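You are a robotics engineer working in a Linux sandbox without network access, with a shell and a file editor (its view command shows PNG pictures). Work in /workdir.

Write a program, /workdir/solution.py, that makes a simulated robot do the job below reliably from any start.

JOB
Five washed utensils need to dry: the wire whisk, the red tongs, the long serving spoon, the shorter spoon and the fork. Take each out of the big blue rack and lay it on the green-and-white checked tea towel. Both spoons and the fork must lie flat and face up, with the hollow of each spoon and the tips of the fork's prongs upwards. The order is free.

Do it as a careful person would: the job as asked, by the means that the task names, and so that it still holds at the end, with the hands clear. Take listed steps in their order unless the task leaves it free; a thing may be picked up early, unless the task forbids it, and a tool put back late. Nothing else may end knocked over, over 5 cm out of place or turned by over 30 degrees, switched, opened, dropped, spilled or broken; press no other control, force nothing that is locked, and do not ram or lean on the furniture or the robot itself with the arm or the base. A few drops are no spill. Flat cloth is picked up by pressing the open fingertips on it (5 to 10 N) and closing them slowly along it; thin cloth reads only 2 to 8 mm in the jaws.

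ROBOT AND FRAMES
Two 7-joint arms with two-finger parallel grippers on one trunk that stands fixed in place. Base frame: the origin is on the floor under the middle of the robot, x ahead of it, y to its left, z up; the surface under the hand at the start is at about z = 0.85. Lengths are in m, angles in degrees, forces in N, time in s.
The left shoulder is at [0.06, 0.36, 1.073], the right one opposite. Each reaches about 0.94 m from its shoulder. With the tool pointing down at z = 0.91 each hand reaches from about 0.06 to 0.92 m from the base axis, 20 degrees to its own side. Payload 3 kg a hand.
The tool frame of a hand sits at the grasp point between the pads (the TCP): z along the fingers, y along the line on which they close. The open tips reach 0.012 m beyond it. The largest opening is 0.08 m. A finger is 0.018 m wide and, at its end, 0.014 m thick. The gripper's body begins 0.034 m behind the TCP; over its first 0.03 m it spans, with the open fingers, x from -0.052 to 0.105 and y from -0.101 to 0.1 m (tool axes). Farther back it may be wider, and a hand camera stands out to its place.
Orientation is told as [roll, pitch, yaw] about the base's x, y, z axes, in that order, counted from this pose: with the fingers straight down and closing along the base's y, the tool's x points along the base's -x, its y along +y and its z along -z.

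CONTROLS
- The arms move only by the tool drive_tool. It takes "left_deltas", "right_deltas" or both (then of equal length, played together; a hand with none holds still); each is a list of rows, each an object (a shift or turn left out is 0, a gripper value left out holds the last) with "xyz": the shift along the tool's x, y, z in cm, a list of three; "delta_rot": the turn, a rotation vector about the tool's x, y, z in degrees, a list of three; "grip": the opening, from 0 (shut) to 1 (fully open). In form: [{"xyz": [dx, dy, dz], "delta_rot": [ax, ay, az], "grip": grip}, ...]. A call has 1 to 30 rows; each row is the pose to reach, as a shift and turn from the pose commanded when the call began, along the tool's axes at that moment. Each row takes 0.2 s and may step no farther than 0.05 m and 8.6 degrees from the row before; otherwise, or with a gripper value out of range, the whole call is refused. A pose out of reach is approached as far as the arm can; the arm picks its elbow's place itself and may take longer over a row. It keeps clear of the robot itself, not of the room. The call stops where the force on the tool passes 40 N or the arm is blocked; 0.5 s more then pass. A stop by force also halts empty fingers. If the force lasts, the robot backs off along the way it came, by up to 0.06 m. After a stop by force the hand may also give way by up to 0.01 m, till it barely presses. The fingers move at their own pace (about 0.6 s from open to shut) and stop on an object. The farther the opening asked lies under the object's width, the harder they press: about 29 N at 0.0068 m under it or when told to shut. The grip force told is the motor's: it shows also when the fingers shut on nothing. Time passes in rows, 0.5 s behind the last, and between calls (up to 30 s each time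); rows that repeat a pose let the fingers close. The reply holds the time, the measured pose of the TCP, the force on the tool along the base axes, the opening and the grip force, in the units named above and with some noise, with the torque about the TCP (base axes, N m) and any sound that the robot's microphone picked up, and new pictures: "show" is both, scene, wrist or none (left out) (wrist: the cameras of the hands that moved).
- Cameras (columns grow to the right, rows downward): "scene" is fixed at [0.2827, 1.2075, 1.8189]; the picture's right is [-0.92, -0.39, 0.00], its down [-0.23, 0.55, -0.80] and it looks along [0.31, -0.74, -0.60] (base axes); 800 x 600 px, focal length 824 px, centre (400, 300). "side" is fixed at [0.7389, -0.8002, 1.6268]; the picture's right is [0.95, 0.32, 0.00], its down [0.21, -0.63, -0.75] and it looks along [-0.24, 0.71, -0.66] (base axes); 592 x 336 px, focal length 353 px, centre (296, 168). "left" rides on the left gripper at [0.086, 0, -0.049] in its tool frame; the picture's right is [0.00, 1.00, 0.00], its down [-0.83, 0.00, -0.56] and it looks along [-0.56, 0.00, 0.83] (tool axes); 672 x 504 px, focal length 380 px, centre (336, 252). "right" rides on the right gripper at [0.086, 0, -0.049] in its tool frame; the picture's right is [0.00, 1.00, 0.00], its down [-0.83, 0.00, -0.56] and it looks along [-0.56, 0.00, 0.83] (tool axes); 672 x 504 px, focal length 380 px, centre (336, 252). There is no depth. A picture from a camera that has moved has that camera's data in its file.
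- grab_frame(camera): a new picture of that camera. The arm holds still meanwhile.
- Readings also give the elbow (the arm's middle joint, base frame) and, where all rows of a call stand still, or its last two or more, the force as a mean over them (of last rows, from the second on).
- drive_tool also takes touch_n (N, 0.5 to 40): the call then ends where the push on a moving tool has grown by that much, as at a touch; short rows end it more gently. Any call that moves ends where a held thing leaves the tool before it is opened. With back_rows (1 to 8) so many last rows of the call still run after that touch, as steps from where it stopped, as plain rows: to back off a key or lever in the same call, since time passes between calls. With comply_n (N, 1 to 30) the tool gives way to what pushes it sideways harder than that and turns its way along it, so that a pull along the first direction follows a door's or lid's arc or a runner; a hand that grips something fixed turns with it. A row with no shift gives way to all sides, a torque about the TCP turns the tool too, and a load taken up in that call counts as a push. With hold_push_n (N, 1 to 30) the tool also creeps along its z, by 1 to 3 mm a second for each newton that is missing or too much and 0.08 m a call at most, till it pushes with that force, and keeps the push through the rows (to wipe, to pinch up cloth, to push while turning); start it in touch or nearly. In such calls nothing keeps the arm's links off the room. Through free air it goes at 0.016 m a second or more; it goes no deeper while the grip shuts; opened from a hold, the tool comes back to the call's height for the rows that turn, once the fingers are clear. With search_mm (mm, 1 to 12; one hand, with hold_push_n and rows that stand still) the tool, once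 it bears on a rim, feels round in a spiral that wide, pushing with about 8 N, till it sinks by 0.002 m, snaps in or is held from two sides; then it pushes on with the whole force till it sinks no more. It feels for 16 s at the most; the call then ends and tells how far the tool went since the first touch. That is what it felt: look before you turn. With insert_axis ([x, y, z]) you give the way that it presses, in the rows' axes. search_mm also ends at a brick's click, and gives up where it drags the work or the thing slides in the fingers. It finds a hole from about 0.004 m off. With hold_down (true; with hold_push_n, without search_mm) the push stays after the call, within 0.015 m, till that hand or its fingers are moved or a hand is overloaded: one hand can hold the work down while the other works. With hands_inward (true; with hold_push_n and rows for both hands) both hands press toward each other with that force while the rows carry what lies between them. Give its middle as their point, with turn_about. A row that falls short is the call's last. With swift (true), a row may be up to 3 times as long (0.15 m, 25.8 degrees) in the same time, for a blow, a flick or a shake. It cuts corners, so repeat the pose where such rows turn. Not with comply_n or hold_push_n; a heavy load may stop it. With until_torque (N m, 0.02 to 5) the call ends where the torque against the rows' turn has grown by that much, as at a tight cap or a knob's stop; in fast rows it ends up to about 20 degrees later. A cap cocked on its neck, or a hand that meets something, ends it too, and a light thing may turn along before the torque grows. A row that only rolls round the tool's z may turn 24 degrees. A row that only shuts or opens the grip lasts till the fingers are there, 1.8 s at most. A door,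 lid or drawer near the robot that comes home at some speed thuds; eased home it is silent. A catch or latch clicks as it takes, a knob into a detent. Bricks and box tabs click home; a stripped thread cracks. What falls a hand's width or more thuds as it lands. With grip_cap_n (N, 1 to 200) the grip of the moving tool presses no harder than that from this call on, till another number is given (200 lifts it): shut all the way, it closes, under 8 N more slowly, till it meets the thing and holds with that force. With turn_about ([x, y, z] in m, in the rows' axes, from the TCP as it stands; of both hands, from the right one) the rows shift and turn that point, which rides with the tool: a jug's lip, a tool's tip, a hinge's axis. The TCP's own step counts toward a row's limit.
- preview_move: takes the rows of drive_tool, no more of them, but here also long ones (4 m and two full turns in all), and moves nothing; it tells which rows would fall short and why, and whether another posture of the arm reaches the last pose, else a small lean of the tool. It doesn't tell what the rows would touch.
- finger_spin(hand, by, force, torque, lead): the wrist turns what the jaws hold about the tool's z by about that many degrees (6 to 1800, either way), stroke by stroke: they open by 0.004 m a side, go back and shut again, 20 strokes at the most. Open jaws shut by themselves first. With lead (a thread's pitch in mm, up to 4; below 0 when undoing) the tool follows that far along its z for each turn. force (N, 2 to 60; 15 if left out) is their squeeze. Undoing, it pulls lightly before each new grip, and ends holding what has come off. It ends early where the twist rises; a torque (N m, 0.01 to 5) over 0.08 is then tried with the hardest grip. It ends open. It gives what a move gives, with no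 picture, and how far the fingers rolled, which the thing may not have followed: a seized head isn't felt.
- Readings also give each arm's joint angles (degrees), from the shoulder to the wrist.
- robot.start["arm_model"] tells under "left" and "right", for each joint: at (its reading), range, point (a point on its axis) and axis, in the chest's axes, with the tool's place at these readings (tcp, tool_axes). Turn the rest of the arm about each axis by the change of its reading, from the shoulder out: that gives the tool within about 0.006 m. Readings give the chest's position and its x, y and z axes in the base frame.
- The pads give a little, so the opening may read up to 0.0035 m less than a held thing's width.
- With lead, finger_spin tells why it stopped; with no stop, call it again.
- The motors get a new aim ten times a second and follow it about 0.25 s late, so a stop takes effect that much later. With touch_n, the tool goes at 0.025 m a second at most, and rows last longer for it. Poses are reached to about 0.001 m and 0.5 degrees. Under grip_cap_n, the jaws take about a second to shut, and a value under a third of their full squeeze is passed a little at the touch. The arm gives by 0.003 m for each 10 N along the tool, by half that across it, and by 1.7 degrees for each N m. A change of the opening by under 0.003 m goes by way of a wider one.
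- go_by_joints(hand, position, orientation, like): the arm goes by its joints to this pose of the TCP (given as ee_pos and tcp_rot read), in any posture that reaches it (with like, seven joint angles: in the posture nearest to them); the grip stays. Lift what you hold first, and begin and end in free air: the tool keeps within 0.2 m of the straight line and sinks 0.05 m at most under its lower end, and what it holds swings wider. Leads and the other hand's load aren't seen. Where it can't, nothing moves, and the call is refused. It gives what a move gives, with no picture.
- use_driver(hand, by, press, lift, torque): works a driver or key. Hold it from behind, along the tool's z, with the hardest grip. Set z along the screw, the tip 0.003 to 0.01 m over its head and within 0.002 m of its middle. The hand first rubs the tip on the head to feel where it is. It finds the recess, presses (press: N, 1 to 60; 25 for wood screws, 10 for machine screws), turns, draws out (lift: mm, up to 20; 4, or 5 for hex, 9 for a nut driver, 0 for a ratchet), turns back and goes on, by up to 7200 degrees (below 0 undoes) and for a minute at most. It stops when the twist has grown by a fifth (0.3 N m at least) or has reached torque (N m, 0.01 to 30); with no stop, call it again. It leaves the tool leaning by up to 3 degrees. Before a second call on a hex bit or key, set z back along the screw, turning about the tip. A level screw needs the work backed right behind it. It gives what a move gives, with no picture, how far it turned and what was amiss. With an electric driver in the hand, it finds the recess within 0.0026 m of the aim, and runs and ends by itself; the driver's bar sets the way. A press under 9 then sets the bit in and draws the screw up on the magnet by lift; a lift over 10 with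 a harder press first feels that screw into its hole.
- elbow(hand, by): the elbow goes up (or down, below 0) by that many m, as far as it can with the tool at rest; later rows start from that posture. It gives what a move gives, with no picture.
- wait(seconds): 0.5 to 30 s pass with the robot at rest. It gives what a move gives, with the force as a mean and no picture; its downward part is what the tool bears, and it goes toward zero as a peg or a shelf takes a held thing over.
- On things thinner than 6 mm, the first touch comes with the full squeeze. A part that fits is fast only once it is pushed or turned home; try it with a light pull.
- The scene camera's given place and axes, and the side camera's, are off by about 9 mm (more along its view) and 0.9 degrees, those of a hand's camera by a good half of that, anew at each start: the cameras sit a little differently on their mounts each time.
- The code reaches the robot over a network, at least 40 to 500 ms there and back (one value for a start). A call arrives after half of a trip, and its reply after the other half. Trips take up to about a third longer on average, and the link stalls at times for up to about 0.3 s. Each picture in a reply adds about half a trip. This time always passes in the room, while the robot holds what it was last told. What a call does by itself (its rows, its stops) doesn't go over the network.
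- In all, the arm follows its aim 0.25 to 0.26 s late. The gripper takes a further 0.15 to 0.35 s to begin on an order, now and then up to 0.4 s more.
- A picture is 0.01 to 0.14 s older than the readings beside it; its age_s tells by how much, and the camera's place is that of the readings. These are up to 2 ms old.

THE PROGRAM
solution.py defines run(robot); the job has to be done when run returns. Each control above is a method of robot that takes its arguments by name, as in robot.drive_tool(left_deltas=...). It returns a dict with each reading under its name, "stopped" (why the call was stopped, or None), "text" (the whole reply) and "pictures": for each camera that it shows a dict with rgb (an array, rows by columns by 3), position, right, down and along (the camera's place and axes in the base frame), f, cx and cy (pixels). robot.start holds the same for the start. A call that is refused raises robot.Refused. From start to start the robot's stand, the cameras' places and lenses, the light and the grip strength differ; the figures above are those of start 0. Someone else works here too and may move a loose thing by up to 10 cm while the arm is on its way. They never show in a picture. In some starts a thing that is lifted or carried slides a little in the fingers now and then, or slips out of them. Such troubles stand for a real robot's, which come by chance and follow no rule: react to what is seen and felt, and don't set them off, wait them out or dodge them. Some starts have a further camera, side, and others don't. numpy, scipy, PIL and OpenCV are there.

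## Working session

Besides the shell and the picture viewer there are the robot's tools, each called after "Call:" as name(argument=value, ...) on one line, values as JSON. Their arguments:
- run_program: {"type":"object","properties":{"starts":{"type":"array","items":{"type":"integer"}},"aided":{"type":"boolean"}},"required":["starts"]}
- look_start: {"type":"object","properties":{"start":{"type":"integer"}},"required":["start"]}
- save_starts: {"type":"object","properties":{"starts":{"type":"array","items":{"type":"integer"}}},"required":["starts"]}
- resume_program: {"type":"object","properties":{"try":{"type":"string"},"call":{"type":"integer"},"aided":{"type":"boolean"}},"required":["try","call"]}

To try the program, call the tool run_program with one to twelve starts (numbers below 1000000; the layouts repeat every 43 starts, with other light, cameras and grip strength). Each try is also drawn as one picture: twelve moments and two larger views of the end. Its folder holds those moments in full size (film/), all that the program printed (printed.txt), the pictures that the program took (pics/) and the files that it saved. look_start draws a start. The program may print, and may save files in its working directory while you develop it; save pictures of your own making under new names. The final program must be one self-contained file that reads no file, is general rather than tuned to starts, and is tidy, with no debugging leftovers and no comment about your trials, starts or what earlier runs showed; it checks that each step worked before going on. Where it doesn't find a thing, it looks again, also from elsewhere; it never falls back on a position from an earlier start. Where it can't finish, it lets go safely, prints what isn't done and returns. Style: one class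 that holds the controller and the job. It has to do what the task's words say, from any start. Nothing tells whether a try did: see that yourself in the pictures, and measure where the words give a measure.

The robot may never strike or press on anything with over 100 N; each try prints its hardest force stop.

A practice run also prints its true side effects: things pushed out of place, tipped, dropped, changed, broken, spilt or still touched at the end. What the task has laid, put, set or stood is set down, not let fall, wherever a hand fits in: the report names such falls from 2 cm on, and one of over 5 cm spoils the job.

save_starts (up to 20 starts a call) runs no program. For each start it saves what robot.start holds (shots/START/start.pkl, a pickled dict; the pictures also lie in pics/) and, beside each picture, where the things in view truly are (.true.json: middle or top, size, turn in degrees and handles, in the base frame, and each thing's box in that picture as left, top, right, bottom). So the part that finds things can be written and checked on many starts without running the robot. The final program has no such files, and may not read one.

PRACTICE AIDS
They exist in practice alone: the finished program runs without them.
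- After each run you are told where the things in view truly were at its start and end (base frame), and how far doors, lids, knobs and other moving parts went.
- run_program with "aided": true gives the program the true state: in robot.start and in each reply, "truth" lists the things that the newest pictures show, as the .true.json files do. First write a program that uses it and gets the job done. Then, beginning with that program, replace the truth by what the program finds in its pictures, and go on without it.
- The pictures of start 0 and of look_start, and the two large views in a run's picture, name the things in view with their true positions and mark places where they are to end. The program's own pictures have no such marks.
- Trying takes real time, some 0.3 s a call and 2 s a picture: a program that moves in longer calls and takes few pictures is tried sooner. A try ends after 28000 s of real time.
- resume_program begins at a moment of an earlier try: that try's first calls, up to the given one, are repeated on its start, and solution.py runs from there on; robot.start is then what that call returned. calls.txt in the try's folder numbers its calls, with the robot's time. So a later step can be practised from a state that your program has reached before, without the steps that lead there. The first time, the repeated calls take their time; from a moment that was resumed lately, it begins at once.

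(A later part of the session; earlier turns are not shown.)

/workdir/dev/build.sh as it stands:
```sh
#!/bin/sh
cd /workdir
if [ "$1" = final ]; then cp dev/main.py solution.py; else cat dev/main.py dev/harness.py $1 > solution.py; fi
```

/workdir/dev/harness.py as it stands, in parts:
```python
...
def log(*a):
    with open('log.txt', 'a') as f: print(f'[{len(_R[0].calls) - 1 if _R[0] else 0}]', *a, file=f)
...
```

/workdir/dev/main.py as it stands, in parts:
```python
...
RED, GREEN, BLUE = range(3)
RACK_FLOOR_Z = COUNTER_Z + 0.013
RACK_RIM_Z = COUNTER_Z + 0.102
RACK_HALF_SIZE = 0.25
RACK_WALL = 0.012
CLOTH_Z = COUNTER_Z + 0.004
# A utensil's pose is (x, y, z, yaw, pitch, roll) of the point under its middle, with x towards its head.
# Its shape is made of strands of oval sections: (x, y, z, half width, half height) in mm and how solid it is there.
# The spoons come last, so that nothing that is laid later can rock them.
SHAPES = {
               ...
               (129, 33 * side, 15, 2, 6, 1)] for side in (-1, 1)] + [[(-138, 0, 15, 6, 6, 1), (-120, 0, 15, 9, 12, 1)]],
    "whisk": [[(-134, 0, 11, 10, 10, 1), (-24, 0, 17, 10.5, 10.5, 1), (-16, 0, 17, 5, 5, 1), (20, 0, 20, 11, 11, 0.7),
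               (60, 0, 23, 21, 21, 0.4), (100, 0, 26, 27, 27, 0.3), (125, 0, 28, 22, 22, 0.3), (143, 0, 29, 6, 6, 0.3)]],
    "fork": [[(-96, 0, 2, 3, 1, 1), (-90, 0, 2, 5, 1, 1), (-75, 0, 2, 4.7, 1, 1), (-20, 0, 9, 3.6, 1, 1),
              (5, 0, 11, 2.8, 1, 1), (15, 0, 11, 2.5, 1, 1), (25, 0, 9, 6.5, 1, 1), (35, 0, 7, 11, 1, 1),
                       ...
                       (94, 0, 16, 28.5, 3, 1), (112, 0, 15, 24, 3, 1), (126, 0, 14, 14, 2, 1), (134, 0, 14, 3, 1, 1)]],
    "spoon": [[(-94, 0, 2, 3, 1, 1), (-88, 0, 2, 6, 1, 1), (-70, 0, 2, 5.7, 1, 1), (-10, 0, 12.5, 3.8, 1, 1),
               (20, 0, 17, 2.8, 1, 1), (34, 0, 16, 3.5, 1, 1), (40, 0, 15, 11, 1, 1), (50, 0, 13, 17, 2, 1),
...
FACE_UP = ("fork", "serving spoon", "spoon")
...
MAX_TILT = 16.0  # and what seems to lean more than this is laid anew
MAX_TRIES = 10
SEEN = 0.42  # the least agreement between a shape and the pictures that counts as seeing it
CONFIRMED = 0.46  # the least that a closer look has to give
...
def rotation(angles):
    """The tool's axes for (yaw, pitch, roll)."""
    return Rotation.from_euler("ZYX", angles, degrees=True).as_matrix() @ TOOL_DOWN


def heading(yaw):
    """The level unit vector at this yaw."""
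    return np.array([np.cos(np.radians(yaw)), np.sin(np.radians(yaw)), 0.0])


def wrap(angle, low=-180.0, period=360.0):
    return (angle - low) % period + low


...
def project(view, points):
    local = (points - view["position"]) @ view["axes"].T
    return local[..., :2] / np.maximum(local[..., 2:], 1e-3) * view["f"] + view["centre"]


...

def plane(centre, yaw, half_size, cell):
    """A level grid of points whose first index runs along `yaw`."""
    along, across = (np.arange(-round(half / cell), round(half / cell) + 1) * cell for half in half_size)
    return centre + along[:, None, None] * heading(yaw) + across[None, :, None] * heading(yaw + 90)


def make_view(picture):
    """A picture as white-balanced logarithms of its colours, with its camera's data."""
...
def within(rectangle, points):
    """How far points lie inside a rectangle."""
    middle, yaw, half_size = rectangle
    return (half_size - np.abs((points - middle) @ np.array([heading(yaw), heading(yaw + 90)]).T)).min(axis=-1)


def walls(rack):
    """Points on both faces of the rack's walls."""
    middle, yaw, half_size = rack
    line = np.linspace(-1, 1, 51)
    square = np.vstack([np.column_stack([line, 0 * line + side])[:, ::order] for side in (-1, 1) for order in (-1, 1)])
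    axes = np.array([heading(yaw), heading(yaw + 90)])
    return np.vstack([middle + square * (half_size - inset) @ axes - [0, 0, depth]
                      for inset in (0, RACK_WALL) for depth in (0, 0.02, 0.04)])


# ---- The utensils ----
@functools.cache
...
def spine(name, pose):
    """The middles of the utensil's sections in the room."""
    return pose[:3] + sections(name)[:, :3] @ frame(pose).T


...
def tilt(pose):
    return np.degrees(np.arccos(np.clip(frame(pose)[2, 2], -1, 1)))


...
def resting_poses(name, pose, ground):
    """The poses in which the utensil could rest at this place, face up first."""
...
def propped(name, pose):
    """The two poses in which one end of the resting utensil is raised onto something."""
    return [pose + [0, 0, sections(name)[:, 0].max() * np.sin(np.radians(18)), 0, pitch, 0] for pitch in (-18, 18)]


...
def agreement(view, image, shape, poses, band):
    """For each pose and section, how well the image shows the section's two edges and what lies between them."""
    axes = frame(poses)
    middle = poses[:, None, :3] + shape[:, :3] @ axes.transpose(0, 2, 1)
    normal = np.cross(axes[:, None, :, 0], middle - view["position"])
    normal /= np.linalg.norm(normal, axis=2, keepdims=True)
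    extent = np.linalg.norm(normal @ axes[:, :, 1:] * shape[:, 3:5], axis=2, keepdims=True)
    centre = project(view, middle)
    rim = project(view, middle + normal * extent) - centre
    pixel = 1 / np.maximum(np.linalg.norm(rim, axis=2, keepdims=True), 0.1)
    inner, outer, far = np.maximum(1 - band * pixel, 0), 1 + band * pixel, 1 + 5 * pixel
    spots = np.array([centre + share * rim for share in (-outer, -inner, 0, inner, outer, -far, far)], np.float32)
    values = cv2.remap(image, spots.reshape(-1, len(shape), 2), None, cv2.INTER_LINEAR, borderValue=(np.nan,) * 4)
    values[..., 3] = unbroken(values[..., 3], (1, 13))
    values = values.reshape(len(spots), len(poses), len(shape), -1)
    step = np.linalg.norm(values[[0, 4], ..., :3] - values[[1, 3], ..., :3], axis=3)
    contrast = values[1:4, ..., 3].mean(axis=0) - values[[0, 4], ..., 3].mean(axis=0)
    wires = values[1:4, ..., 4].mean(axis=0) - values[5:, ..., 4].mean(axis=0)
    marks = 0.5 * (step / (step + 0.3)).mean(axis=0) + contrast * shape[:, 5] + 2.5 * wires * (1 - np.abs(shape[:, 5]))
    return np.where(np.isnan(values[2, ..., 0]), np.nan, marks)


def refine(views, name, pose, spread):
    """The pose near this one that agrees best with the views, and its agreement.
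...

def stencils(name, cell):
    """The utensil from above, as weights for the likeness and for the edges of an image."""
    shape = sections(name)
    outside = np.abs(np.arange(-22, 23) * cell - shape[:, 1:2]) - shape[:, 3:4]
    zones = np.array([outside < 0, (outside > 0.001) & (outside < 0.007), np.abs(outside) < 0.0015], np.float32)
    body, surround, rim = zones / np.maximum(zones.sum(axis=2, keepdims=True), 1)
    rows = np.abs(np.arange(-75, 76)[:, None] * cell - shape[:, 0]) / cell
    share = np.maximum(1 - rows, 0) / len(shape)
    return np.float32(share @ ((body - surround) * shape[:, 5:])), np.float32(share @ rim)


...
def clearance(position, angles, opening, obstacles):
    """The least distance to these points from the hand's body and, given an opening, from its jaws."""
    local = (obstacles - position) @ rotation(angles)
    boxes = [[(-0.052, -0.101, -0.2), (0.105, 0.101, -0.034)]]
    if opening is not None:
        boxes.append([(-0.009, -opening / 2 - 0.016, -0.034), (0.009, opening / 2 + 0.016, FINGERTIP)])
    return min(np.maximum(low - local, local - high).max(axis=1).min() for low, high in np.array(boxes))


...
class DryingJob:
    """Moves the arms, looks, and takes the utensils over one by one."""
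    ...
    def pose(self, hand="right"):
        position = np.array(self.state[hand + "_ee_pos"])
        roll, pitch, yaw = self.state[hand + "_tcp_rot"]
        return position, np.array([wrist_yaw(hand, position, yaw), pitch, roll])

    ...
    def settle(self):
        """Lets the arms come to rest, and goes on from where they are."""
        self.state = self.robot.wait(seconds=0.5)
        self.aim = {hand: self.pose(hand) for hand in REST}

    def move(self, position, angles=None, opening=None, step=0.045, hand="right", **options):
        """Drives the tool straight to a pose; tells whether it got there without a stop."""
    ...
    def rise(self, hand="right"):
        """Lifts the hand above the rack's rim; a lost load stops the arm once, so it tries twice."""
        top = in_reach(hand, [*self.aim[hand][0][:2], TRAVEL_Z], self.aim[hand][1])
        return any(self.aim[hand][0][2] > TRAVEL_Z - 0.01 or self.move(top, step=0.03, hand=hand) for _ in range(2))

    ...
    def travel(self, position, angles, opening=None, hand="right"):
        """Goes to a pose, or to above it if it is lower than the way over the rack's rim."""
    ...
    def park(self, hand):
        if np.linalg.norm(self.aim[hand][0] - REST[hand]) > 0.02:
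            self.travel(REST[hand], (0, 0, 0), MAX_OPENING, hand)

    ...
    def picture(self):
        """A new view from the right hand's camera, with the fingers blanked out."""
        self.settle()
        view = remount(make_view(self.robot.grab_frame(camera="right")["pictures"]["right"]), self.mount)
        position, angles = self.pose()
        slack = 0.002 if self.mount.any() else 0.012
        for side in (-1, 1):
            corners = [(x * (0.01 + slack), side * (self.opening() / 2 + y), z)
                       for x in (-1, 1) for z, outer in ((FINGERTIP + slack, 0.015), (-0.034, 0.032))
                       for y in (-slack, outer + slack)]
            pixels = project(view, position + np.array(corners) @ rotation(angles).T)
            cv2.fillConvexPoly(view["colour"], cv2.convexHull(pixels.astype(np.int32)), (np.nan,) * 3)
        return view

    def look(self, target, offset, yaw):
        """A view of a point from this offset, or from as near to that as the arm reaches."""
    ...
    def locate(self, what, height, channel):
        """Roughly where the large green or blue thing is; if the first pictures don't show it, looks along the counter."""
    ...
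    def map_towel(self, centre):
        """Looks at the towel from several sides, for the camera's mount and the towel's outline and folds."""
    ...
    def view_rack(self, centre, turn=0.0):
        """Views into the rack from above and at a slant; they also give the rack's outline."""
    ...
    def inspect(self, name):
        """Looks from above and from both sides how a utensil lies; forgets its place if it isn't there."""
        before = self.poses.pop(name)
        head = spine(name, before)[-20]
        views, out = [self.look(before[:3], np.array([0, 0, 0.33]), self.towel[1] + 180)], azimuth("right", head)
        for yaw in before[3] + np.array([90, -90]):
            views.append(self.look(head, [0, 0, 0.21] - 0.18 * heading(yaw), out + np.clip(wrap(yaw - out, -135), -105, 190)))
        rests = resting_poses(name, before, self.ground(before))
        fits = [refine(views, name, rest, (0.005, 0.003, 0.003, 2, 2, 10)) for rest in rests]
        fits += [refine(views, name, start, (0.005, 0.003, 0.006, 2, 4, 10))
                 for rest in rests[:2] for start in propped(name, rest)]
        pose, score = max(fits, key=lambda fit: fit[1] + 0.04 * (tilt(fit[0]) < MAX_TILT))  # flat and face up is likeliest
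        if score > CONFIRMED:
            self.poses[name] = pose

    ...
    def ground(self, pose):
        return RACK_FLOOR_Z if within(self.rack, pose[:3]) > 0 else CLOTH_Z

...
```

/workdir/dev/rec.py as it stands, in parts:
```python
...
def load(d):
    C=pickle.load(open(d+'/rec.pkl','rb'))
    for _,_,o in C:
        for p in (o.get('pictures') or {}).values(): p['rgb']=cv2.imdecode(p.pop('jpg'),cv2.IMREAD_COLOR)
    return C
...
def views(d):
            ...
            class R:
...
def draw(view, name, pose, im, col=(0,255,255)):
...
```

View /workdir/runs/019_start27/film.png

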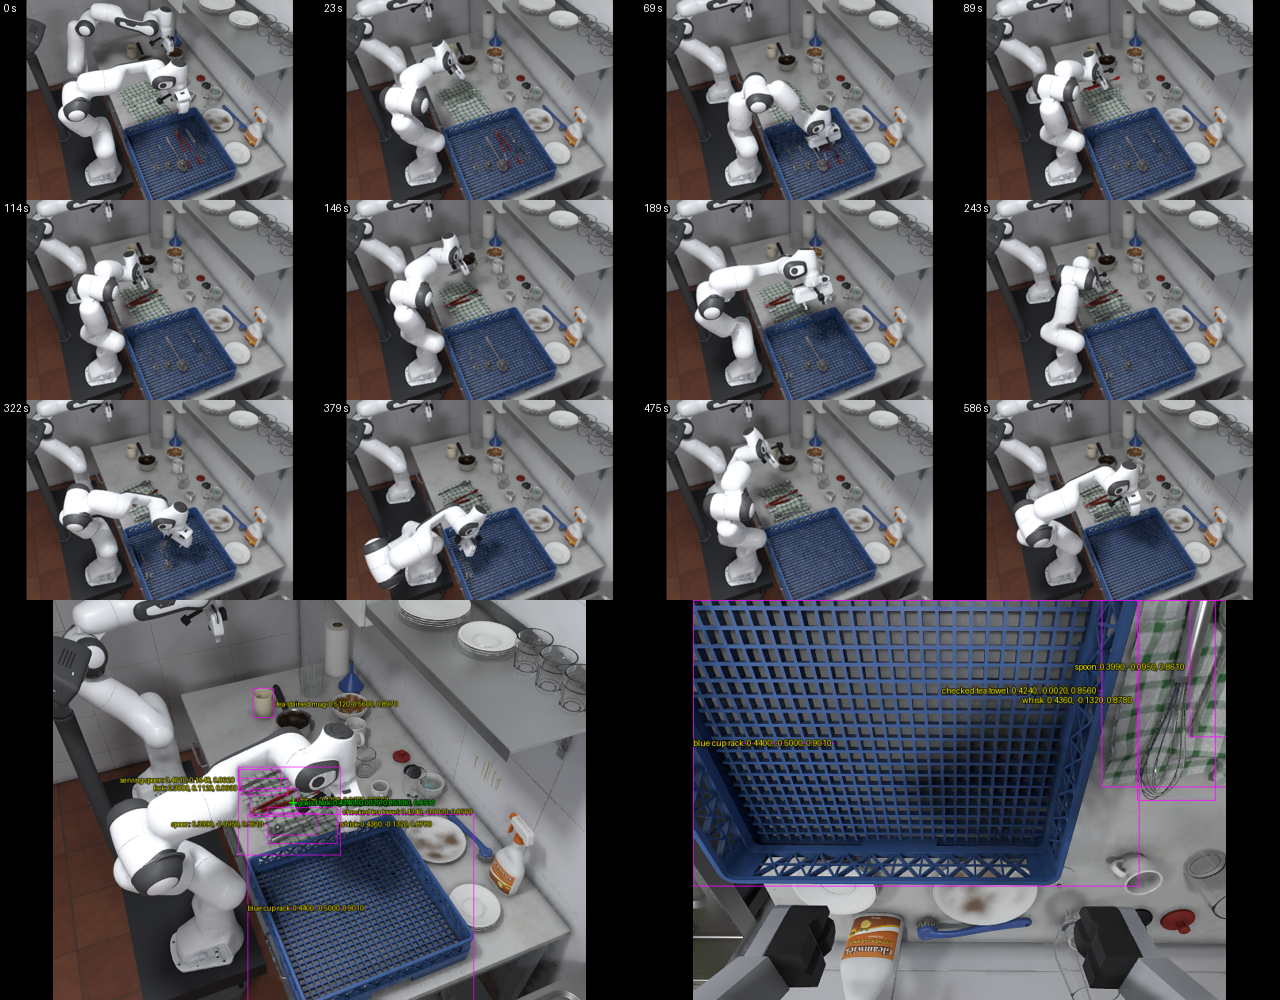

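```bash
cd /workdir; cat > dev/exp8.py <<'E'

# practice: feel the hand's outline on the rack's rim
def _run(robot):
    job = DryingJob(robot); job.park('left')
    rack = job.locate("rack", RACK_RIM_Z, BLUE); job.map_towel(job.locate("towel", CLOTH_Z, GREEN)); job.view_rack(rack)
    mid, yaw, _ = job.rack; log('rack', job.rack)
    out = wrap(yaw, -135, 90); log('out', out)
    wall = np.array([*mid[:2], 0]) + (0.25 - RACK_WALL) * heading(out)
    for label, turn, pitch, ds in (('thin', 0, 0, (0.056, 0.05, 0.044, 0.038, 0.032, 0.026, 0.02, 0.014)), ('thin-25', 0, -25, (0.034, 0.028, 0.023, 0.019, 0.016)),
                            ('side', 90, 0, (0.104, 0.098, 0.09, 0.08, 0.06, 0.04, 0.025)), ('camera', 180, 0, (0.108, 0.10, 0.09, 0.08, 0.07, 0.06, 0.05, 0.04, 0.03))):
        for d in ds:
            p = wall - d * heading(out); a = (out + turn, pitch, 0)
            if d == ds[0]: job.travel([*p[:2], 1.0], a, 0.0)
            job.move([*p[:2], 0.935], a, step=0.01); job.settle()
            hit = not job.move([*p[:2], 0.882], a, step=0.002, touch_n=2)
            log('PROFILE', label, d, hit, 'rim above TCP', round(RACK_RIM_Z - job.pose()[0][2], 4), job.state['right_ft_force'])
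            job.move([*p[:2], 0.935], a, step=0.01)
    job.rise(); job.view_rack(rack); log('rack', job.rack)
E
dev/build.sh dev/exp8.py
```

```text
(no output)
```

Call:
run_program(starts=[0], aided=true)

```text
start 0: the program ran to its end; ended at 323 s after 176 calls; force stops 0; side effects: none; picture: runs/020_start0/film.png
truly, at the start (base frame, m): whisk middle [0.68, -0.28, 0.89], turned -90.0 degrees; checked tea towel middle [0.524, 0.2, 0.858]; tongs middle [0.625, -0.275, 0.878], turned -90.0 degrees; serving spoon middle [0.54, -0.28, 0.874], turned -90.0 degrees; spoon middle [0.47, -0.28, 0.872], turned -90.0 degrees; fork middle [0.4, -0.28, 0.874], turned -90.0 degrees; blue cup rack middle [0.54, -0.3, 0.901], turned -90.0 degrees; tumbler middle [0.84, 0.25, 0.896], turned -90.0 degrees
truly, at the end (base frame, m): whisk middle [0.68, -0.28, 0.89], turned -90.0 degrees; checked tea towel middle [0.524, 0.2, 0.858]; tongs middle [0.625, -0.275, 0.878], turned -90.0 degrees; serving spoon middle [0.54, -0.28, 0.874], turned -90.0 degrees; spoon middle [0.47, -0.28, 0.872], turned -90.0 degrees; fork middle [0.4, -0.28, 0.874], turned -90.0 degrees; blue cup rack middle [0.54, -0.3, 0.901], turned -90.0 degrees
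truly, parts that move: middle bench drawer slides from 0 (shut) to 400 (open) mm: 0 at the start, 0 to 0 on the way, 0 at the end; right bench drawer slides from 0 (shut) to 400 (open) mm: 0 at the start, 0 to 0 on the way, 0 at the end
```

```bash
cd /workdir; grep "PROFILE\|rack\|out" runs/020_start0/log.txt | cut -c1-150
```

```text
[25] rack (array([ 0.539, -0.298,  0.952]), -90.0, array([0.25, 0.25]))
[25] out -90.0
[29] PROFILE thin 0.056 False rim above TCP 0.0698 [-0.6, -0.1, 0.3]
[34] PROFILE thin 0.05 True rim above TCP 0.045 [-0.3, 0.1, 0.6]
[39] PROFILE thin 0.044 True rim above TCP 0.0451 [-0.2, 0.8, 0.2]
[44] PROFILE thin 0.038 True rim above TCP 0.045 [-0.2, 0.4, 0.5]
[49] PROFILE thin 0.032 True rim above TCP 0.045 [0.1, -0.2, 0.4]
[54] PROFILE thin 0.026 True rim above TCP 0.0451 [0.5, 0.0, 0.1]
[59] PROFILE thin 0.02 True rim above TCP 0.045 [0.4, 0.2, 0.0]
[64] PROFILE thin 0.014 True rim above TCP 0.0354 [-0.5, 0.3, 0.9]
[70] PROFILE thin-25 0.034 False rim above TCP 0.0695 [0.1, -0.6, -0.4]
[74] PROFILE thin-25 0.028 False rim above TCP 0.0688 [0.5, -0.9, -0.3]
[79] PROFILE thin-25 0.023 True rim above TCP 0.0613 [0.1, 0.0, 0.4]
[84] PROFILE thin-25 0.019 True rim above TCP 0.0599 [-0.6, 0.0, 0.1]
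[89] PROFILE thin-25 0.016 True rim above TCP 0.058 [0.0, 0.0, 0.2]
[95] PROFILE side 0.104 False rim above TCP 0.0689 [0.0, 0.1, 0.3]
[100] PROFILE side 0.098 True rim above TCP 0.051 [-0.4, 0.3, 0.1]
[105] PROFILE side 0.09 True rim above TCP 0.0344 [0.4, -0.2, 0.3]
[110] PROFILE side 0.08 True rim above TCP 0.0346 [0.0, -0.9, 0.3]
[115] PROFILE side 0.06 True rim above TCP 0.0342 [0.1, 0.0, 0.9]
[120] PROFILE side 0.04 True rim above TCP 0.0339 [0.6, 0.6, -0.6]
[125] PROFILE side 0.025 True rim above TCP 0.0341 [0.8, -0.3, -0.2]
[131] PROFILE camera 0.108 False rim above TCP 0.0698 [0.1, -0.6, 0.9]
[136] PROFILE camera 0.1 True rim above TCP 0.0612 [-0.1, -0.1, 0.1]
[141] PROFILE camera 0.09 True rim above TCP 0.0487 [-1.1, 0.1, 0.7]
[146] PROFILE camera 0.08 True rim above TCP 0.0496 [0.9, -1.9, 1.2]
[151] PROFILE camera 0.07 True rim above TCP 0.0567 [0.1, 0.1, -0.3]
[156] PROFILE camera 0.06 True rim above TCP 0.0629 [0.4, 0.3, -0.2]
[160] PROFILE camera 0.05 False rim above TCP 0.0702 [-0.3, 0.5, -0.1]
[164] PROFILE camera 0.04 False rim above TCP 0.069 [0.3, 0.5, 1.4]
[168] PROFILE camera 0.03 False rim above TCP 0.0698 [1.0, -0.4, 0.5]
[176] rack (array([ 0.539, -0.299,  0.952]), -90.0, array([0.25, 0.25]))
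```

```bash
cd /workdir
python3 - <<'E'
import re
s=open('dev/main.py').read()
def rep(a,b,n=1):
    global s
    assert s.count(a)==n,(a,s.count(a)); s=s.replace(a,b)

# order of the utensils
i=s.index('    "whisk": [[(-134'); j=s.index('    "fork": [[(-96'); k=s.index('    "spoon": [[(-94')
s=s[:i]+s[j:k]+s[i:j]+s[k:]
rep("# The spoons come last, so that nothing that is laid later can rock them.",
    "# They are laid in this order, so that little is carried over or set down beside a spoon, which rocks easily.")

# hiding
rep('''def plane(centre, yaw, half_size, cell):''','''def hide(view, points):
    """Blanks the part of a view that a body with these corners covers."""
    cv2.fillConvexPoly(view["colour"], cv2.convexHull(project(view, points).astype(np.int32)), (np.nan,) * 3)


def plane(centre, yaw, half_size, cell):''')
rep('''            pixels = project(view, position + np.array(corners) @ rotation(angles).T)
            cv2.fillConvexPoly(view["colour"], cv2.convexHull(pixels.astype(np.int32)), (np.nan,) * 3)
''','''            hide(view, position + np.array(corners) @ rotation(angles).T)
''')
i=s.index('def walls(rack):'); j=s.index('# ---- The utensils ----')
s=s[:i]+'''def wall(rack, outward):
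    """Points on both faces of the rack's wall that looks this way."""
    return np.array([rack[0] + (RACK_HALF_SIZE - inset) * heading(outward) + along * heading(outward + 90) - [0, 0, depth]
                     for along in np.linspace(-RACK_HALF_SIZE, RACK_HALF_SIZE, 51)
                     for inset in (0, RACK_WALL) for depth in (0, 0.01, 0.025, 0.045, RACK_RIM_Z - RACK_FLOOR_Z)])


def walls(rack):
    return np.vstack([wall(rack, outward) for outward in rack[1] + SIDES])


def hide_walls(view, rack, target):
    """Blanks those of the rack's walls that stand between the camera and a point."""
    for outward in rack[1] + SIDES:
        beyond = (np.array([view["position"], target]) - rack[0]) @ heading(outward) > RACK_HALF_SIZE
        if beyond[0] != beyond[1]:
            hide(view, wall(rack, outward))
    return view


'''+s[j:]
rep('RACK_WALL = 0.012\n','RACK_WALL = 0.012\nSIDES = np.array([0.0, 90.0, 180.0, 270.0])\n')
rep('''            views.append(self.look(head, [0, 0, 0.21] - 0.18 * heading(yaw), out + np.clip(wrap(yaw - out, -135), -105, 190)))
''','''            view = self.look(head, [0, 0, 0.21] - 0.18 * heading(yaw), out + np.clip(wrap(yaw - out, -135), -105, 190))
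            views.append(hide_walls(view, self.rack, head))
''')
# steel on the bare counter
rep('''    marks = 0.5 * (step / (step + 0.3)).mean(axis=0) + contrast * shape[:, 5] + 2.5 * wires * (1 - np.abs(shape[:, 5]))
''','''    edges = step / (step + 0.3)
    bare = (edges * values[5:, ..., 3]).min(axis=0)  # on the bare counter, nothing but both edges tells steel apart
    marks = 0.5 * edges.mean(axis=0) + (contrast + BARE * bare) * shape[:, 5] + 2.5 * wires * (1 - np.abs(shape[:, 5]))
''')
rep('SEEN = 0.42','BARE = 0.6\nSEEN = 0.42')
# hand
rep('''    boxes = [[(-0.052, -0.101, -0.2), (0.105, 0.101, -0.034)]]
''','''    boxes = [[(-0.03, -0.101, -0.2), (0.03, 0.101, -0.034)], [(-0.052, -0.101, -0.2), (0.105, 0.101, -0.045)]]
''')
open('dev/main.py','w').write(s)
E
cat dev/t24.py; cat dev/t22.py; ls runs
```

```text
import sys,time; sys.path.insert(0,'dev')
from rec import *
from main import *
def test(d,cs,names):
    V,info=views('runs/'+d); rack=info['rack']; floor=np.array([*rack[0][:2],RACK_FLOOR_Z]),rack[1],rack[2]-RACK_WALL
    for c in cs:
        if c is None: c=[v['call'] for v in V][7]
        vs=[v for v in V if v['call']<=c][-2:][::-1]; t=time.process_time(); T=vs[0]['truth']
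        R=search(vs,names,floor,(0.008,0.002,0.001,2,0.5,0),[],rack)
        print(d,c,' '.join(f"{n[:3]} {s:.2f} err{np.linalg.norm(p[:2]-T[n]['centre'][:2])*1000:.0f} tilt{tilt(p):.0f}/{T[n]['tilt']};" for n,(p,s) in R.items()),f'{time.process_time()-t:.0f}s')
test('017_start22',(113,145),list(FACE_UP)); test('017_start22',(332,362),['fork','serving spoon']); test('014_start3',(145,157),list(FACE_UP)); test('014_start3',(380,392),['fork','spoon'])
for d in ('013_start1','013_start10','013_start14','017_start21'): test(d,(None,),list(SHAPES))
# replay inspect(from_sides) on recorded views: scores of each resting pose
import sys; sys.path.insert(0,'dev')
from rec import *
import main, glob,re
from main import *
for d in sys.argv[1:]:
    d='runs/'+d; V,info=views(d); out=[]
    L=open(d+'/log.txt').read()
    for c,name in re.findall(r'\[(\d+)\] inspect \((fork|spoon|serving spoon)\)',L):
        fits=re.findall(rf'\[{c}\]   fit {name} \(\[(.*?)\] (\S+)\)',L)
        if len(fits)<2: continue
        before=np.array(eval(max(fits,key=lambda f:float(f[1]))[0])); vs=[v for v in V if v['call']<=int(c)][-3:]; T=vs[-1]['truth'][name]
        if np.linalg.norm(before[:2]-T['centre'][:2])>0.05 or (name!='fork' and T['tilt']<30): continue
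        R=[refine(vs,name,p,(0.005,0.003,0.003,2,2,10)) for p in resting_poses(name,before,RACK_FLOOR_Z if within(info['rack'],before[:3])>0 else CLOTH_Z)]
        out.append(f"{c} {name[:3]} true{T['tilt']}: "+' '.join(f'{s:.2f}({tilt(p):.0f})' for p,s in R))
    print(d,' | '.join(out[:7]))
004_start0
005_start2
006_start1
006_start11
006_start3
006_start4
006_start5
006_start6
006_start7
006_start8
007_start26
007_start3
008_start26
008_start3
009_start3
009_start4
010_start3
010_start4
011_start4
012_start1
012_start3
012_start4
012_start9
013_start1
013_start10
013_start12
013_start13
013_start14
013_start15
013_start16
013_start3
014_start13
014_start16
014_start17
014_start3
015_start18
015_start19
016_start19
017_start20
017_start21
017_start22
018_start23
018_start24
018_start25
019_start27
019_start28
019_start29
019_start30
019_start31
019_start32
019_start33
019_start34
019_start35
020_start0
```

```bash
cd /workdir; cat > dev/t25.py <<'E'
# replay every inspect of recorded runs with the present code: best score, for true and false leads
import sys; sys.path.insert(0,'dev')
from rec import *
import main,re
from main import *
def fit(vs,name,before,ground):
    rests = resting_poses(name, before, ground)
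    fits = [refine(vs, name, rest, (0.005, 0.003, 0.003, 2, 2, 10)) for rest in rests]
    fits += [refine(vs, name, start, (0.005, 0.003, 0.006, 2, 4, 10)) for rest in rests[:2] for start in propped(name, rest)]
    return max(fits, key=lambda fit: fit[1] + 0.04 * (tilt(fit[0]) < MAX_TILT))
bares=eval(sys.argv[1])
for d in sys.argv[2:]:
    d='runs/'+d; V,info=views(d); L=open(d+'/log.txt').read(); print(d); n=0
    for c,name in re.findall(r'\[(\d+)\] inspect \((.*?)\)',L):
        fits=re.findall(rf'\[{c}\]   fit {name} \(\[(.*?)\] (\S+)\)',L)
        if not fits: continue
        before=np.array(eval(fits[0][0])); before[4:]=0; vs=[dict(v,colour=v['colour'].copy()) for v in V if v['call']<=int(c)][-3:]; T=vs[-1]['truth'][name]
        real=np.linalg.norm(before[:2]-T['centre'][:2])<0.04
        if real and T['tilt']<20 and n>=2: continue
        n+=real and T['tilt']<20
        for v in vs[1:]: hide_walls(v,info['rack'],spine(name,before)[-20])
        out=[]
        for b in bares:
            main.BARE=b; p,s=fit(vs,name,before,RACK_FLOOR_Z if within(info['rack'],before[:3])>0 else CLOTH_Z); out.append(f'{s:.2f}(t{tilt(p):.0f},z{p[2]:.3f})')
        print(' ',c,name[:5],f"REAL t{T['tilt']}" if real else 'false','in' if within(info['rack'],before[:3])>0 else 'out',f'was {max(float(f[1]) for f in fits):.2f}',*out)
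E
(python3 dev/t25.py "(0,0.6,1.0)" 019_start34 > /tmp/a.txt &  python3 dev/t25.py "(0,0.6,1.0)" 019_start35 019_start32 > /tmp/b.txt; wait); cat /tmp/a.txt /tmp/b.txt
```

```text
runs/019_start34
  161 servi false in was 0.30 0.34(t5,z0.859) 0.35(t4,z0.859) 0.37(t7,z0.862)
  177 servi false out was 0.42 0.38(t13,z0.851) 0.40(t11,z0.851) 0.42(t11,z0.851)
  194 servi false in was 0.29 0.30(t15,z0.858) 0.31(t15,z0.859) 0.33(t168,z0.872)
  209 servi REAL t172 out was 0.41 0.49(t8,z0.846) 0.56(t2,z0.848) 0.68(t171,z0.873)
  240 servi false in was 0.54 0.50(t10,z0.863) 0.56(t164,z0.877) 0.56(t13,z0.879)
  249 spoon REAL t0 in was 1.02 1.01(t0,z0.862) 1.03(t0,z0.862) 1.05(t0,z0.862)
  300 servi false in was 0.33 0.37(t11,z0.860) 0.38(t8,z0.860) 0.38(t7,z0.861)
  317 servi false out was 0.38 0.49(t2,z0.844) 0.54(t1,z0.845) 0.58(t0,z0.843)
  332 servi false in was 0.32 0.34(t2,z0.859) 0.36(t4,z0.860) 0.38(t3,z0.861)
  347 servi false out was 0.41 0.37(t13,z0.862) 0.46(t20,z0.900) 0.47(t16,z0.900)
  365 fork REAL t1 out was 0.92 0.92(t1,z0.852) 0.95(t1,z0.853) 0.98(t1,z0.852)
  396 servi false out was 0.38 0.45(t12,z0.844) 0.54(t4,z0.839) 0.55(t5,z0.844)
  463 servi false in was 0.32 0.32(t3,z0.858) 0.34(t16,z0.857) 0.38(t169,z0.870)
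runs/019_start35
  97 whisk REAL t149 out was 0.70 0.70(t5,z0.852) 0.82(t6,z0.852) 0.91(t1,z0.853)
  212 fork REAL t0 in was 1.13 1.11(t1,z0.863) 1.14(t0,z0.863) 1.15(t1,z0.863)
  242 fork REAL t0 in was 1.06 1.03(t1,z0.863) 1.07(t1,z0.863) 1.10(t1,z0.863)
  321 whisk false in was 0.33 0.34(t14,z0.860) 0.35(t22,z0.862) 0.37(t16,z0.861)
  336 whisk false out was 0.40 0.39(t8,z0.841) 0.43(t3,z0.841) 0.43(t6,z0.842)
  357 whisk REAL t149 out was 0.71 0.70(t6,z0.853) 0.82(t4,z0.853) 0.91(t10,z0.853)
  407 whisk false in was 0.37 0.42(t67,z0.854) 0.40(t46,z0.907) 0.42(t29,z0.903)
  424 whisk false out was 0.35 0.30(t15,z0.897) 0.36(t36,z0.846) 0.38(t16,z0.898)
  439 whisk false in was 0.34 0.35(t13,z0.915) 0.34(t10,z0.862) 0.35(t6,z0.862)
  454 whisk REAL t149 out was 0.70 0.71(t4,z0.853) 0.83(t6,z0.853) 0.91(t2,z0.853)
runs/019_start32
  191 spoon REAL t14 in was 0.76 0.76(t10,z0.862) 0.81(t10,z0.862) 0.84(t10,z0.862)
  240 fork REAL t1 out was 0.72 0.72(t1,z0.853) 0.74(t2,z0.852) 0.77(t2,z0.852)
```

```bash
cd /workdir; cat > dev/t26.py <<'E'
# overlay of the best inspect fit: t26.py run call name [call name ...]
import sys; sys.path.insert(0,'dev')
from rec import *
import main,re
from main import *
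d='runs/'+sys.argv[1]; V,info=views(d); L=open(d+'/log.txt').read(); rows=[]
for c,name in zip(sys.argv[2::2],sys.argv[3::2]):
    fits=re.findall(rf'\[{c}\]   fit {name} \(\[(.*?)\] (\S+)\)',L)
    before=np.array(eval(fits[0][0])); before[4:]=0; vs=[dict(v,colour=v['colour'].copy()) for v in V if v['call']<=int(c)][-3:]
    for v in vs[1:]: hide_walls(v,info['rack'],spine(name,before)[-20])
    rests = resting_poses(name, before, RACK_FLOOR_Z if within(info['rack'],before[:3])>0 else CLOTH_Z)
    F=[refine(vs, name, rest, (0.005, 0.003, 0.003, 2, 2, 10)) for rest in rests]
    F+=[refine(vs, name, start, (0.005, 0.003, 0.006, 2, 4, 10)) for rest in rests[:2] for start in propped(name, rest)]
    print(c,[(p.round(3).tolist(),round(float(s),2)) for p,s in sorted(F,key=lambda f:-f[1])[:3]],vs[-1]['truth'][name]['centre'])
    p=max(F,key=lambda f:f[1])[0]; row=[]
    for v in vs:
        im=v['rgb'][:,:,::-1].copy(); im[np.isnan(v['colour'][...,0])]//=3; draw(v,name,p,im); row.append(cv2.resize(im,(560,420),interpolation=cv2.INTER_AREA))
    rows.append(np.hstack(row))
cv2.imwrite('dev/v.png',np.vstack(rows))
E
python3 dev/t26.py 019_start34 209 "serving spoon" 317 "serving spoon" 396 "serving spoon"
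```

```text
209 [([0.433, -0.131, 0.874, -0.102, -4.422, 173.015], 0.59), ([0.436, -0.129, 0.848, 7.987, -1.491, -1.141], 0.56), ([0.445, -0.127, 0.888, 2.283, 18.016, 157.68], 0.55)] [0.429, -0.134, 0.864]
317 [([0.6, -0.184, 0.845, 174.179, -0.505, -1.233], 0.54), ([0.612, -0.189, 0.864, 177.115, -4.728, 176.962], 0.52), ([0.606, -0.187, 0.887, 175.666, 15.704, 191.196], 0.46)] [0.429, -0.134, 0.864]
396 [([0.44, -0.189, 0.839, 3.887, 2.108, 2.859], 0.54), ([0.434, -0.189, 0.863, 2.563, -5.711, 183.352], 0.5), ([0.444, -0.188, 0.894, 1.683, 15.639, 183.97], 0.46)] [0.429, -0.134, 0.864]
```

View /workdir/dev/v.png

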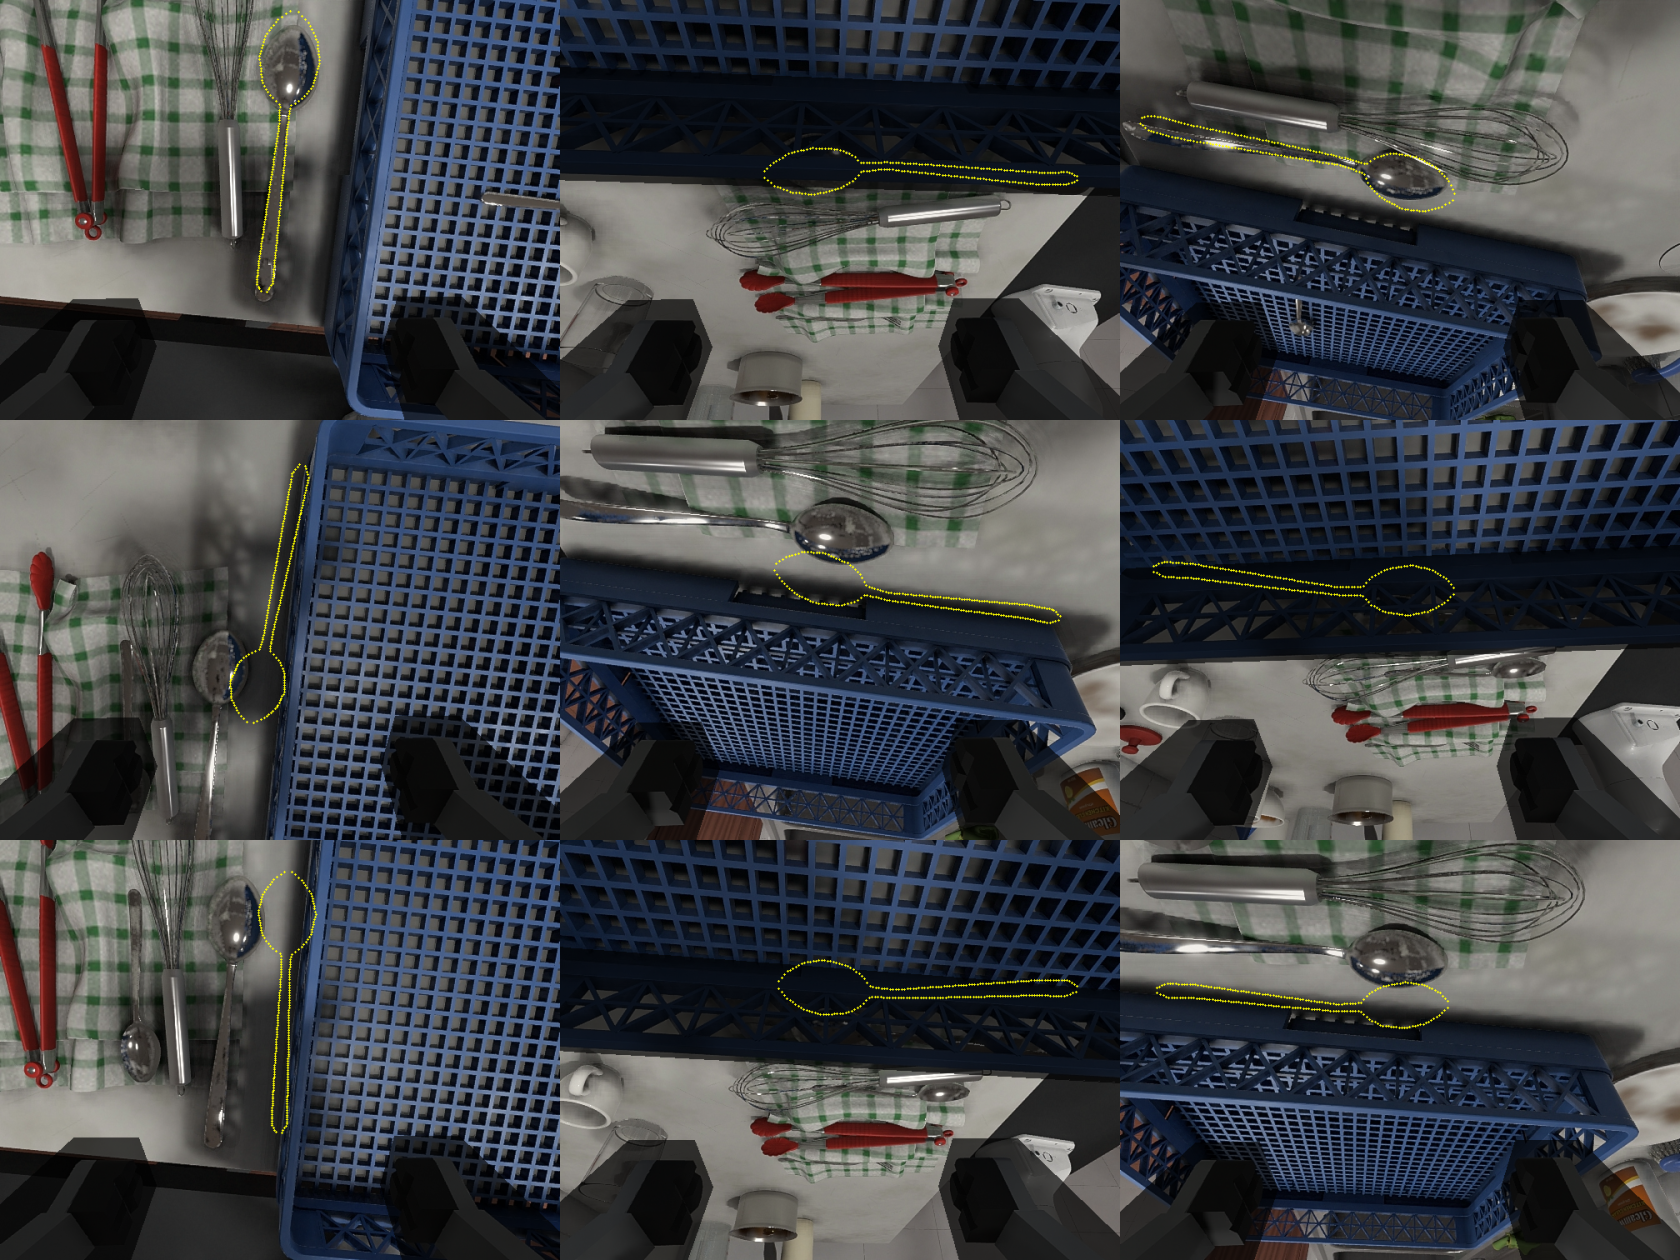

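```bash
cd /workdir; python3 - <<'E'
s=open('dev/main.py').read()
i=s.index('    step = np.linalg.norm(values[[0, 4], ..., :3]'); j=s.index('    return np.where(np.isnan(values[2, ..., 0])')
s=s[:i]+'''    step = np.linalg.norm(values[[0, 4], ..., :3] - values[[1, 3], ..., :3], axis=3)
    edges, inside, outside = step / (step + 0.3), values[1:4, ..., 3].mean(axis=0), values[[0, 4], ..., 3]
    contrast = inside - outside + BARE * edges * inside * outside  # on the bare counter, only its edges show steel
    wires = values[1:4, ..., 4].mean(axis=0) - values[5:, ..., 4]
    sides = 0.5 * edges + contrast * shape[:, 5] + 2.5 * wires * (1 - np.abs(shape[:, 5]))
    marks = (1 - MINW) * sides.mean(axis=0) + MINW * sides.min(axis=0)
'''+s[j:]
s=s.replace('BARE = 0.6\n','BARE = 0.6\nMINW = 0.5\n')
open('dev/main.py','w').write(s)
E
cat > dev/cases.py <<'E'
# cache of recorded inspects: python3 dev/cases.py  -> dev/cases.pkl
import sys,glob,os; sys.path.insert(0,'dev')
from rec import *
import main,re
from main import *
def pack(v): return dict({k:v[k] for k in ('position','axes','f','centre')},jpg=cv2.imencode('.jpg',v['rgb'],[cv2.IMWRITE_JPEG_QUALITY,97,cv2.IMWRITE_JPEG_SAMPLING_FACTOR,cv2.IMWRITE_JPEG_SAMPLING_FACTOR_444])[1],nan=np.packbits(np.isnan(v['colour'][...,0])))
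def unpack(p):
    rgb=cv2.imdecode(p['jpg'],1); c=make_view(dict(rgb=rgb,position=0,right=0,down=0,along=0,f=0,cx=0,cy=0))['colour'].astype(np.float32)
    c[np.unpackbits(p['nan']).reshape(504,672)>0]=np.nan; return dict(p,colour=c,rgb=rgb)
if __name__=='__main__':
  for d in sys.argv[1:]:
    if not os.path.exists(d+'/rec.pkl'): continue
    L=open(d+'/log.txt').read(); V,info=views(d); out=[]; plain={}
    for c,name in re.findall(r'\[(\d+)\] inspect \((.*?)\)',L):
        fits=re.findall(rf'\[{c}\]   fit {name} \(\[(.*?)\] (\S+)\)',L)
        if len(fits)<2: continue
        vs=[v for v in V if v['call']<=int(c)][-3:]
        if name not in vs[-1]['truth']: continue
        T=vs[-1]['truth'][name]; before=np.array(eval(max(fits[:2],key=lambda f:float(f[1]))[0]))
        N=[n for n in pickle.load(open(d+'/notes.pkl','rb')) if n[0]<=vs[0]['call'] and name in n[3]]
        if N:
            b=N[-1][3][name]; b=b[0] if isinstance(b,tuple) else b
            if np.linalg.norm(b[:2]-before[:2])<0.04: before=b
        real=np.linalg.norm(before[:2]-T['centre'][:2])<0.04
        key=(name,real,*np.round(before[:2]/0.02).astype(int),T['tilt']//30); plain[key]=plain.get(key,0)+1
        if plain[key]>1: continue
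        out.append(dict(run=d[5:],call=int(c),name=name,before=before,real=real,T=T,rack=info['rack'],towel=info['towel'],views=[pack(v) for v in vs]))
    os.makedirs('/tmp/cases',exist_ok=True); pickle.dump(out,open('/tmp/cases/'+d[5:]+'.pkl','wb')); print(d,len(out),sum(not o['real'] for o in out),end='; ')
E
(python3 dev/cases.py runs/014* runs/015* runs/016* runs/017* > /tmp/a.txt & python3 dev/cases.py runs/018* runs/019* > /tmp/b.txt; wait); cat /tmp/a.txt /tmp/b.txt
cat > dev/t27.py <<'E'
# inspect benchmark: t27.py part "dict of globals" ...
import sys,glob; sys.path.insert(0,'dev')
from cases import *
C=[c for f in sorted(glob.glob('/tmp/cases/*.pkl')) for c in pickle.load(open(f,'rb'))]
for arg in sys.argv[1:]:
    vars(main).update(eval(arg)); R=[]
    for c in C:
        name,before=c['name'],c['before']; vs=[unpack(v) for v in c['views']]
        for v in vs[1:]: hide_walls(v,c['rack'],spine(name,before)[-20])
        p,s=main.best_fit(vs,name,before,RACK_FLOOR_Z if within(c['rack'],before[:3])>0 else CLOTH_Z); R.append((c,p,s))
    real=[r for r in R if r[0]['real']]; false=[r for r in R if not r[0]['real']]
    tag=lambda c:f"{c['run'][1:3]}_{c['run'][9:]}:{c['call']}{c['name'][:2]}"
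    print(arg,len(real),'real; quartiles',np.percentile([s for _,_,s in real],[10,25,50,75]).round(2),'lowest',[f'{tag(c)} {s:.2f}' for c,p,s in sorted(real,key=lambda r:r[2])[:6]])
    print('   wrong',[f"{tag(c)} {tilt(p):.0f}/{c['T']['tilt']} {s:.2f}" for c,p,s in real if c['name'] in FACE_UP and abs(tilt(p)-c['T']['tilt'])>20])
    print('  ',len(false),'false; highest',[f'{tag(c)} {s:.2f}' for c,p,s in sorted(false,key=lambda r:-r[2])[:7]],flush=True)
E
python3 - <<'E'
s=open('/workdir/dev/main.py').read()
a=s.index("        rests = resting_poses(name, before, self.ground(before))\n"); b=s.index("        if score > CONFIRMED:")
s=s[:a]+"        pose, score = best_fit(views, name, before, self.ground(before))\n"+s[b:]
s=s.replace('''def stencils(name, cell):''','''def best_fit(views, name, rough, ground):
    """Of all the ways in which the utensil could lie near a rough pose, the one that the views show, and its agreement."""
    rests = resting_poses(name, rough, ground)
    fits = [refine(views, name, rest, (ALONG, 0.003, 0.003, 2, 2, 10)) for rest in rests]
    fits += [refine(views, name, start, (ALONG, 0.003, 0.006, 2, 4, 10)) for rest in rests[:2] for start in propped(name, rest)]
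    return max(fits, key=lambda fit: fit[1] + 0.04 * (tilt(fit[0]) < MAX_TILT))  # flat and face up is likeliest


def stencils(name, cell):''').replace('MINW = 0.5\n','MINW = 0.5\nALONG = 0.005\n')
open('/workdir/dev/main.py','w').write(s)
E
export OMP_NUM_THREADS=1; (python3 dev/t27.py "dict(BARE=0,MINW=0)" "dict(BARE=0.6,MINW=0.5)" > /tmp/a.txt & python3 dev/t27.py "dict(BARE=0.6,MINW=0.5,ALONG=0.009)" "dict(BARE=0.9,MINW=0.8,ALONG=0.009)" > /tmp/b.txt; wait); cat /tmp/a.txt /tmp/b.txt
```

```text
runs/014_start13 11 0; runs/014_start16 10 4; runs/014_start17 10 0; runs/014_start3 11 8; runs/015_start18 15 5; runs/015_start19 6 3; runs/016_start19 0 0; runs/017_start20 8 0; runs/017_start21 8 0; runs/017_start22 6 3; runs/018_start23 2 0; runs/018_start24 3 0; runs/018_start25 3 0; runs/019_start27 4 0; runs/019_start28 3 0; runs/019_start29 3 0; runs/019_start30 3 0; runs/019_start31 5 0; runs/019_start32 4 0; runs/019_start33 3 0; runs/019_start34 14 10; runs/019_start35 11 5; dict(BARE=0,MINW=0) 105 real; quartiles [0.6  0.66 0.76 0.88] lowest ['15_18:407fo 0.46', '15_19:279fo 0.53', '19_34:209se 0.56', '19_29:208se 0.56', '19_31:274se 0.56', '17_20:390se 0.57']
   wrong ['14_13:259sp 174/149 0.67', '15_18:526fo 15/104 0.64', '19_34:209se 8/172 0.56']
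   38 false; highest ['15_18:388sp 0.65', '15_19:260sp 0.61', '14_3:285fo 0.58', '17_22:139fo 0.54', '19_34:240se 0.54', '14_3:121fo 0.50', '19_34:317se 0.50']
dict(BARE=0.6,MINW=0.5) 105 real; quartiles [0.68 0.75 0.82 0.94] lowest ['15_18:407fo 0.45', '19_34:209se 0.50', '15_19:279fo 0.53', '15_18:526fo 0.61', '19_31:274se 0.64', '14_13:259sp 0.66']
   wrong ['14_13:259sp 175/149 0.66', '15_18:526fo 33/104 0.61', '19_34:209se 11/172 0.50']
   38 false; highest ['15_18:388sp 0.70', '15_19:260sp 0.66', '14_3:285fo 0.55', '17_22:139fo 0.55', '19_34:317se 0.55', '19_34:396se 0.50', '19_34:240se 0.47']
dict(BARE=0.6,MINW=0.5,ALONG=0.009) 105 real; quartiles [0.69 0.74 0.82 0.93] lowest ['15_18:407fo 0.45', '15_19:279fo 0.53', '19_34:209se 0.54', '19_31:274se 0.65', '15_19:355se 0.67', '18_23:113se 0.68']
   wrong ['14_13:259sp 172/149 0.68']
   38 false; highest ['15_18:388sp 0.70', '15_19:260sp 0.66', '14_3:285fo 0.55', '19_34:317se 0.54', '17_22:139fo 0.54', '19_34:396se 0.49', '19_34:240se 0.48']
dict(BARE=0.9,MINW=0.8,ALONG=0.009) 105 real; quartiles [0.72 0.77 0.86 0.98] lowest ['15_18:407fo 0.48', '15_19:279fo 0.53', '19_34:209se 0.54', '15_18:526fo 0.68', '19_31:274se 0.69', '14_13:259sp 0.70']
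   wrong ['14_13:259sp 172/149 0.70', '15_18:526fo 81/104 0.68', '19_34:209se 13/172 0.54']
   38 false; highest ['15_18:388sp 0.73', '15_19:260sp 0.68', '17_22:139fo 0.59', '19_34:317se 0.58', '14_3:285fo 0.56', '19_34:396se 0.55', '19_34:240se 0.46']
```

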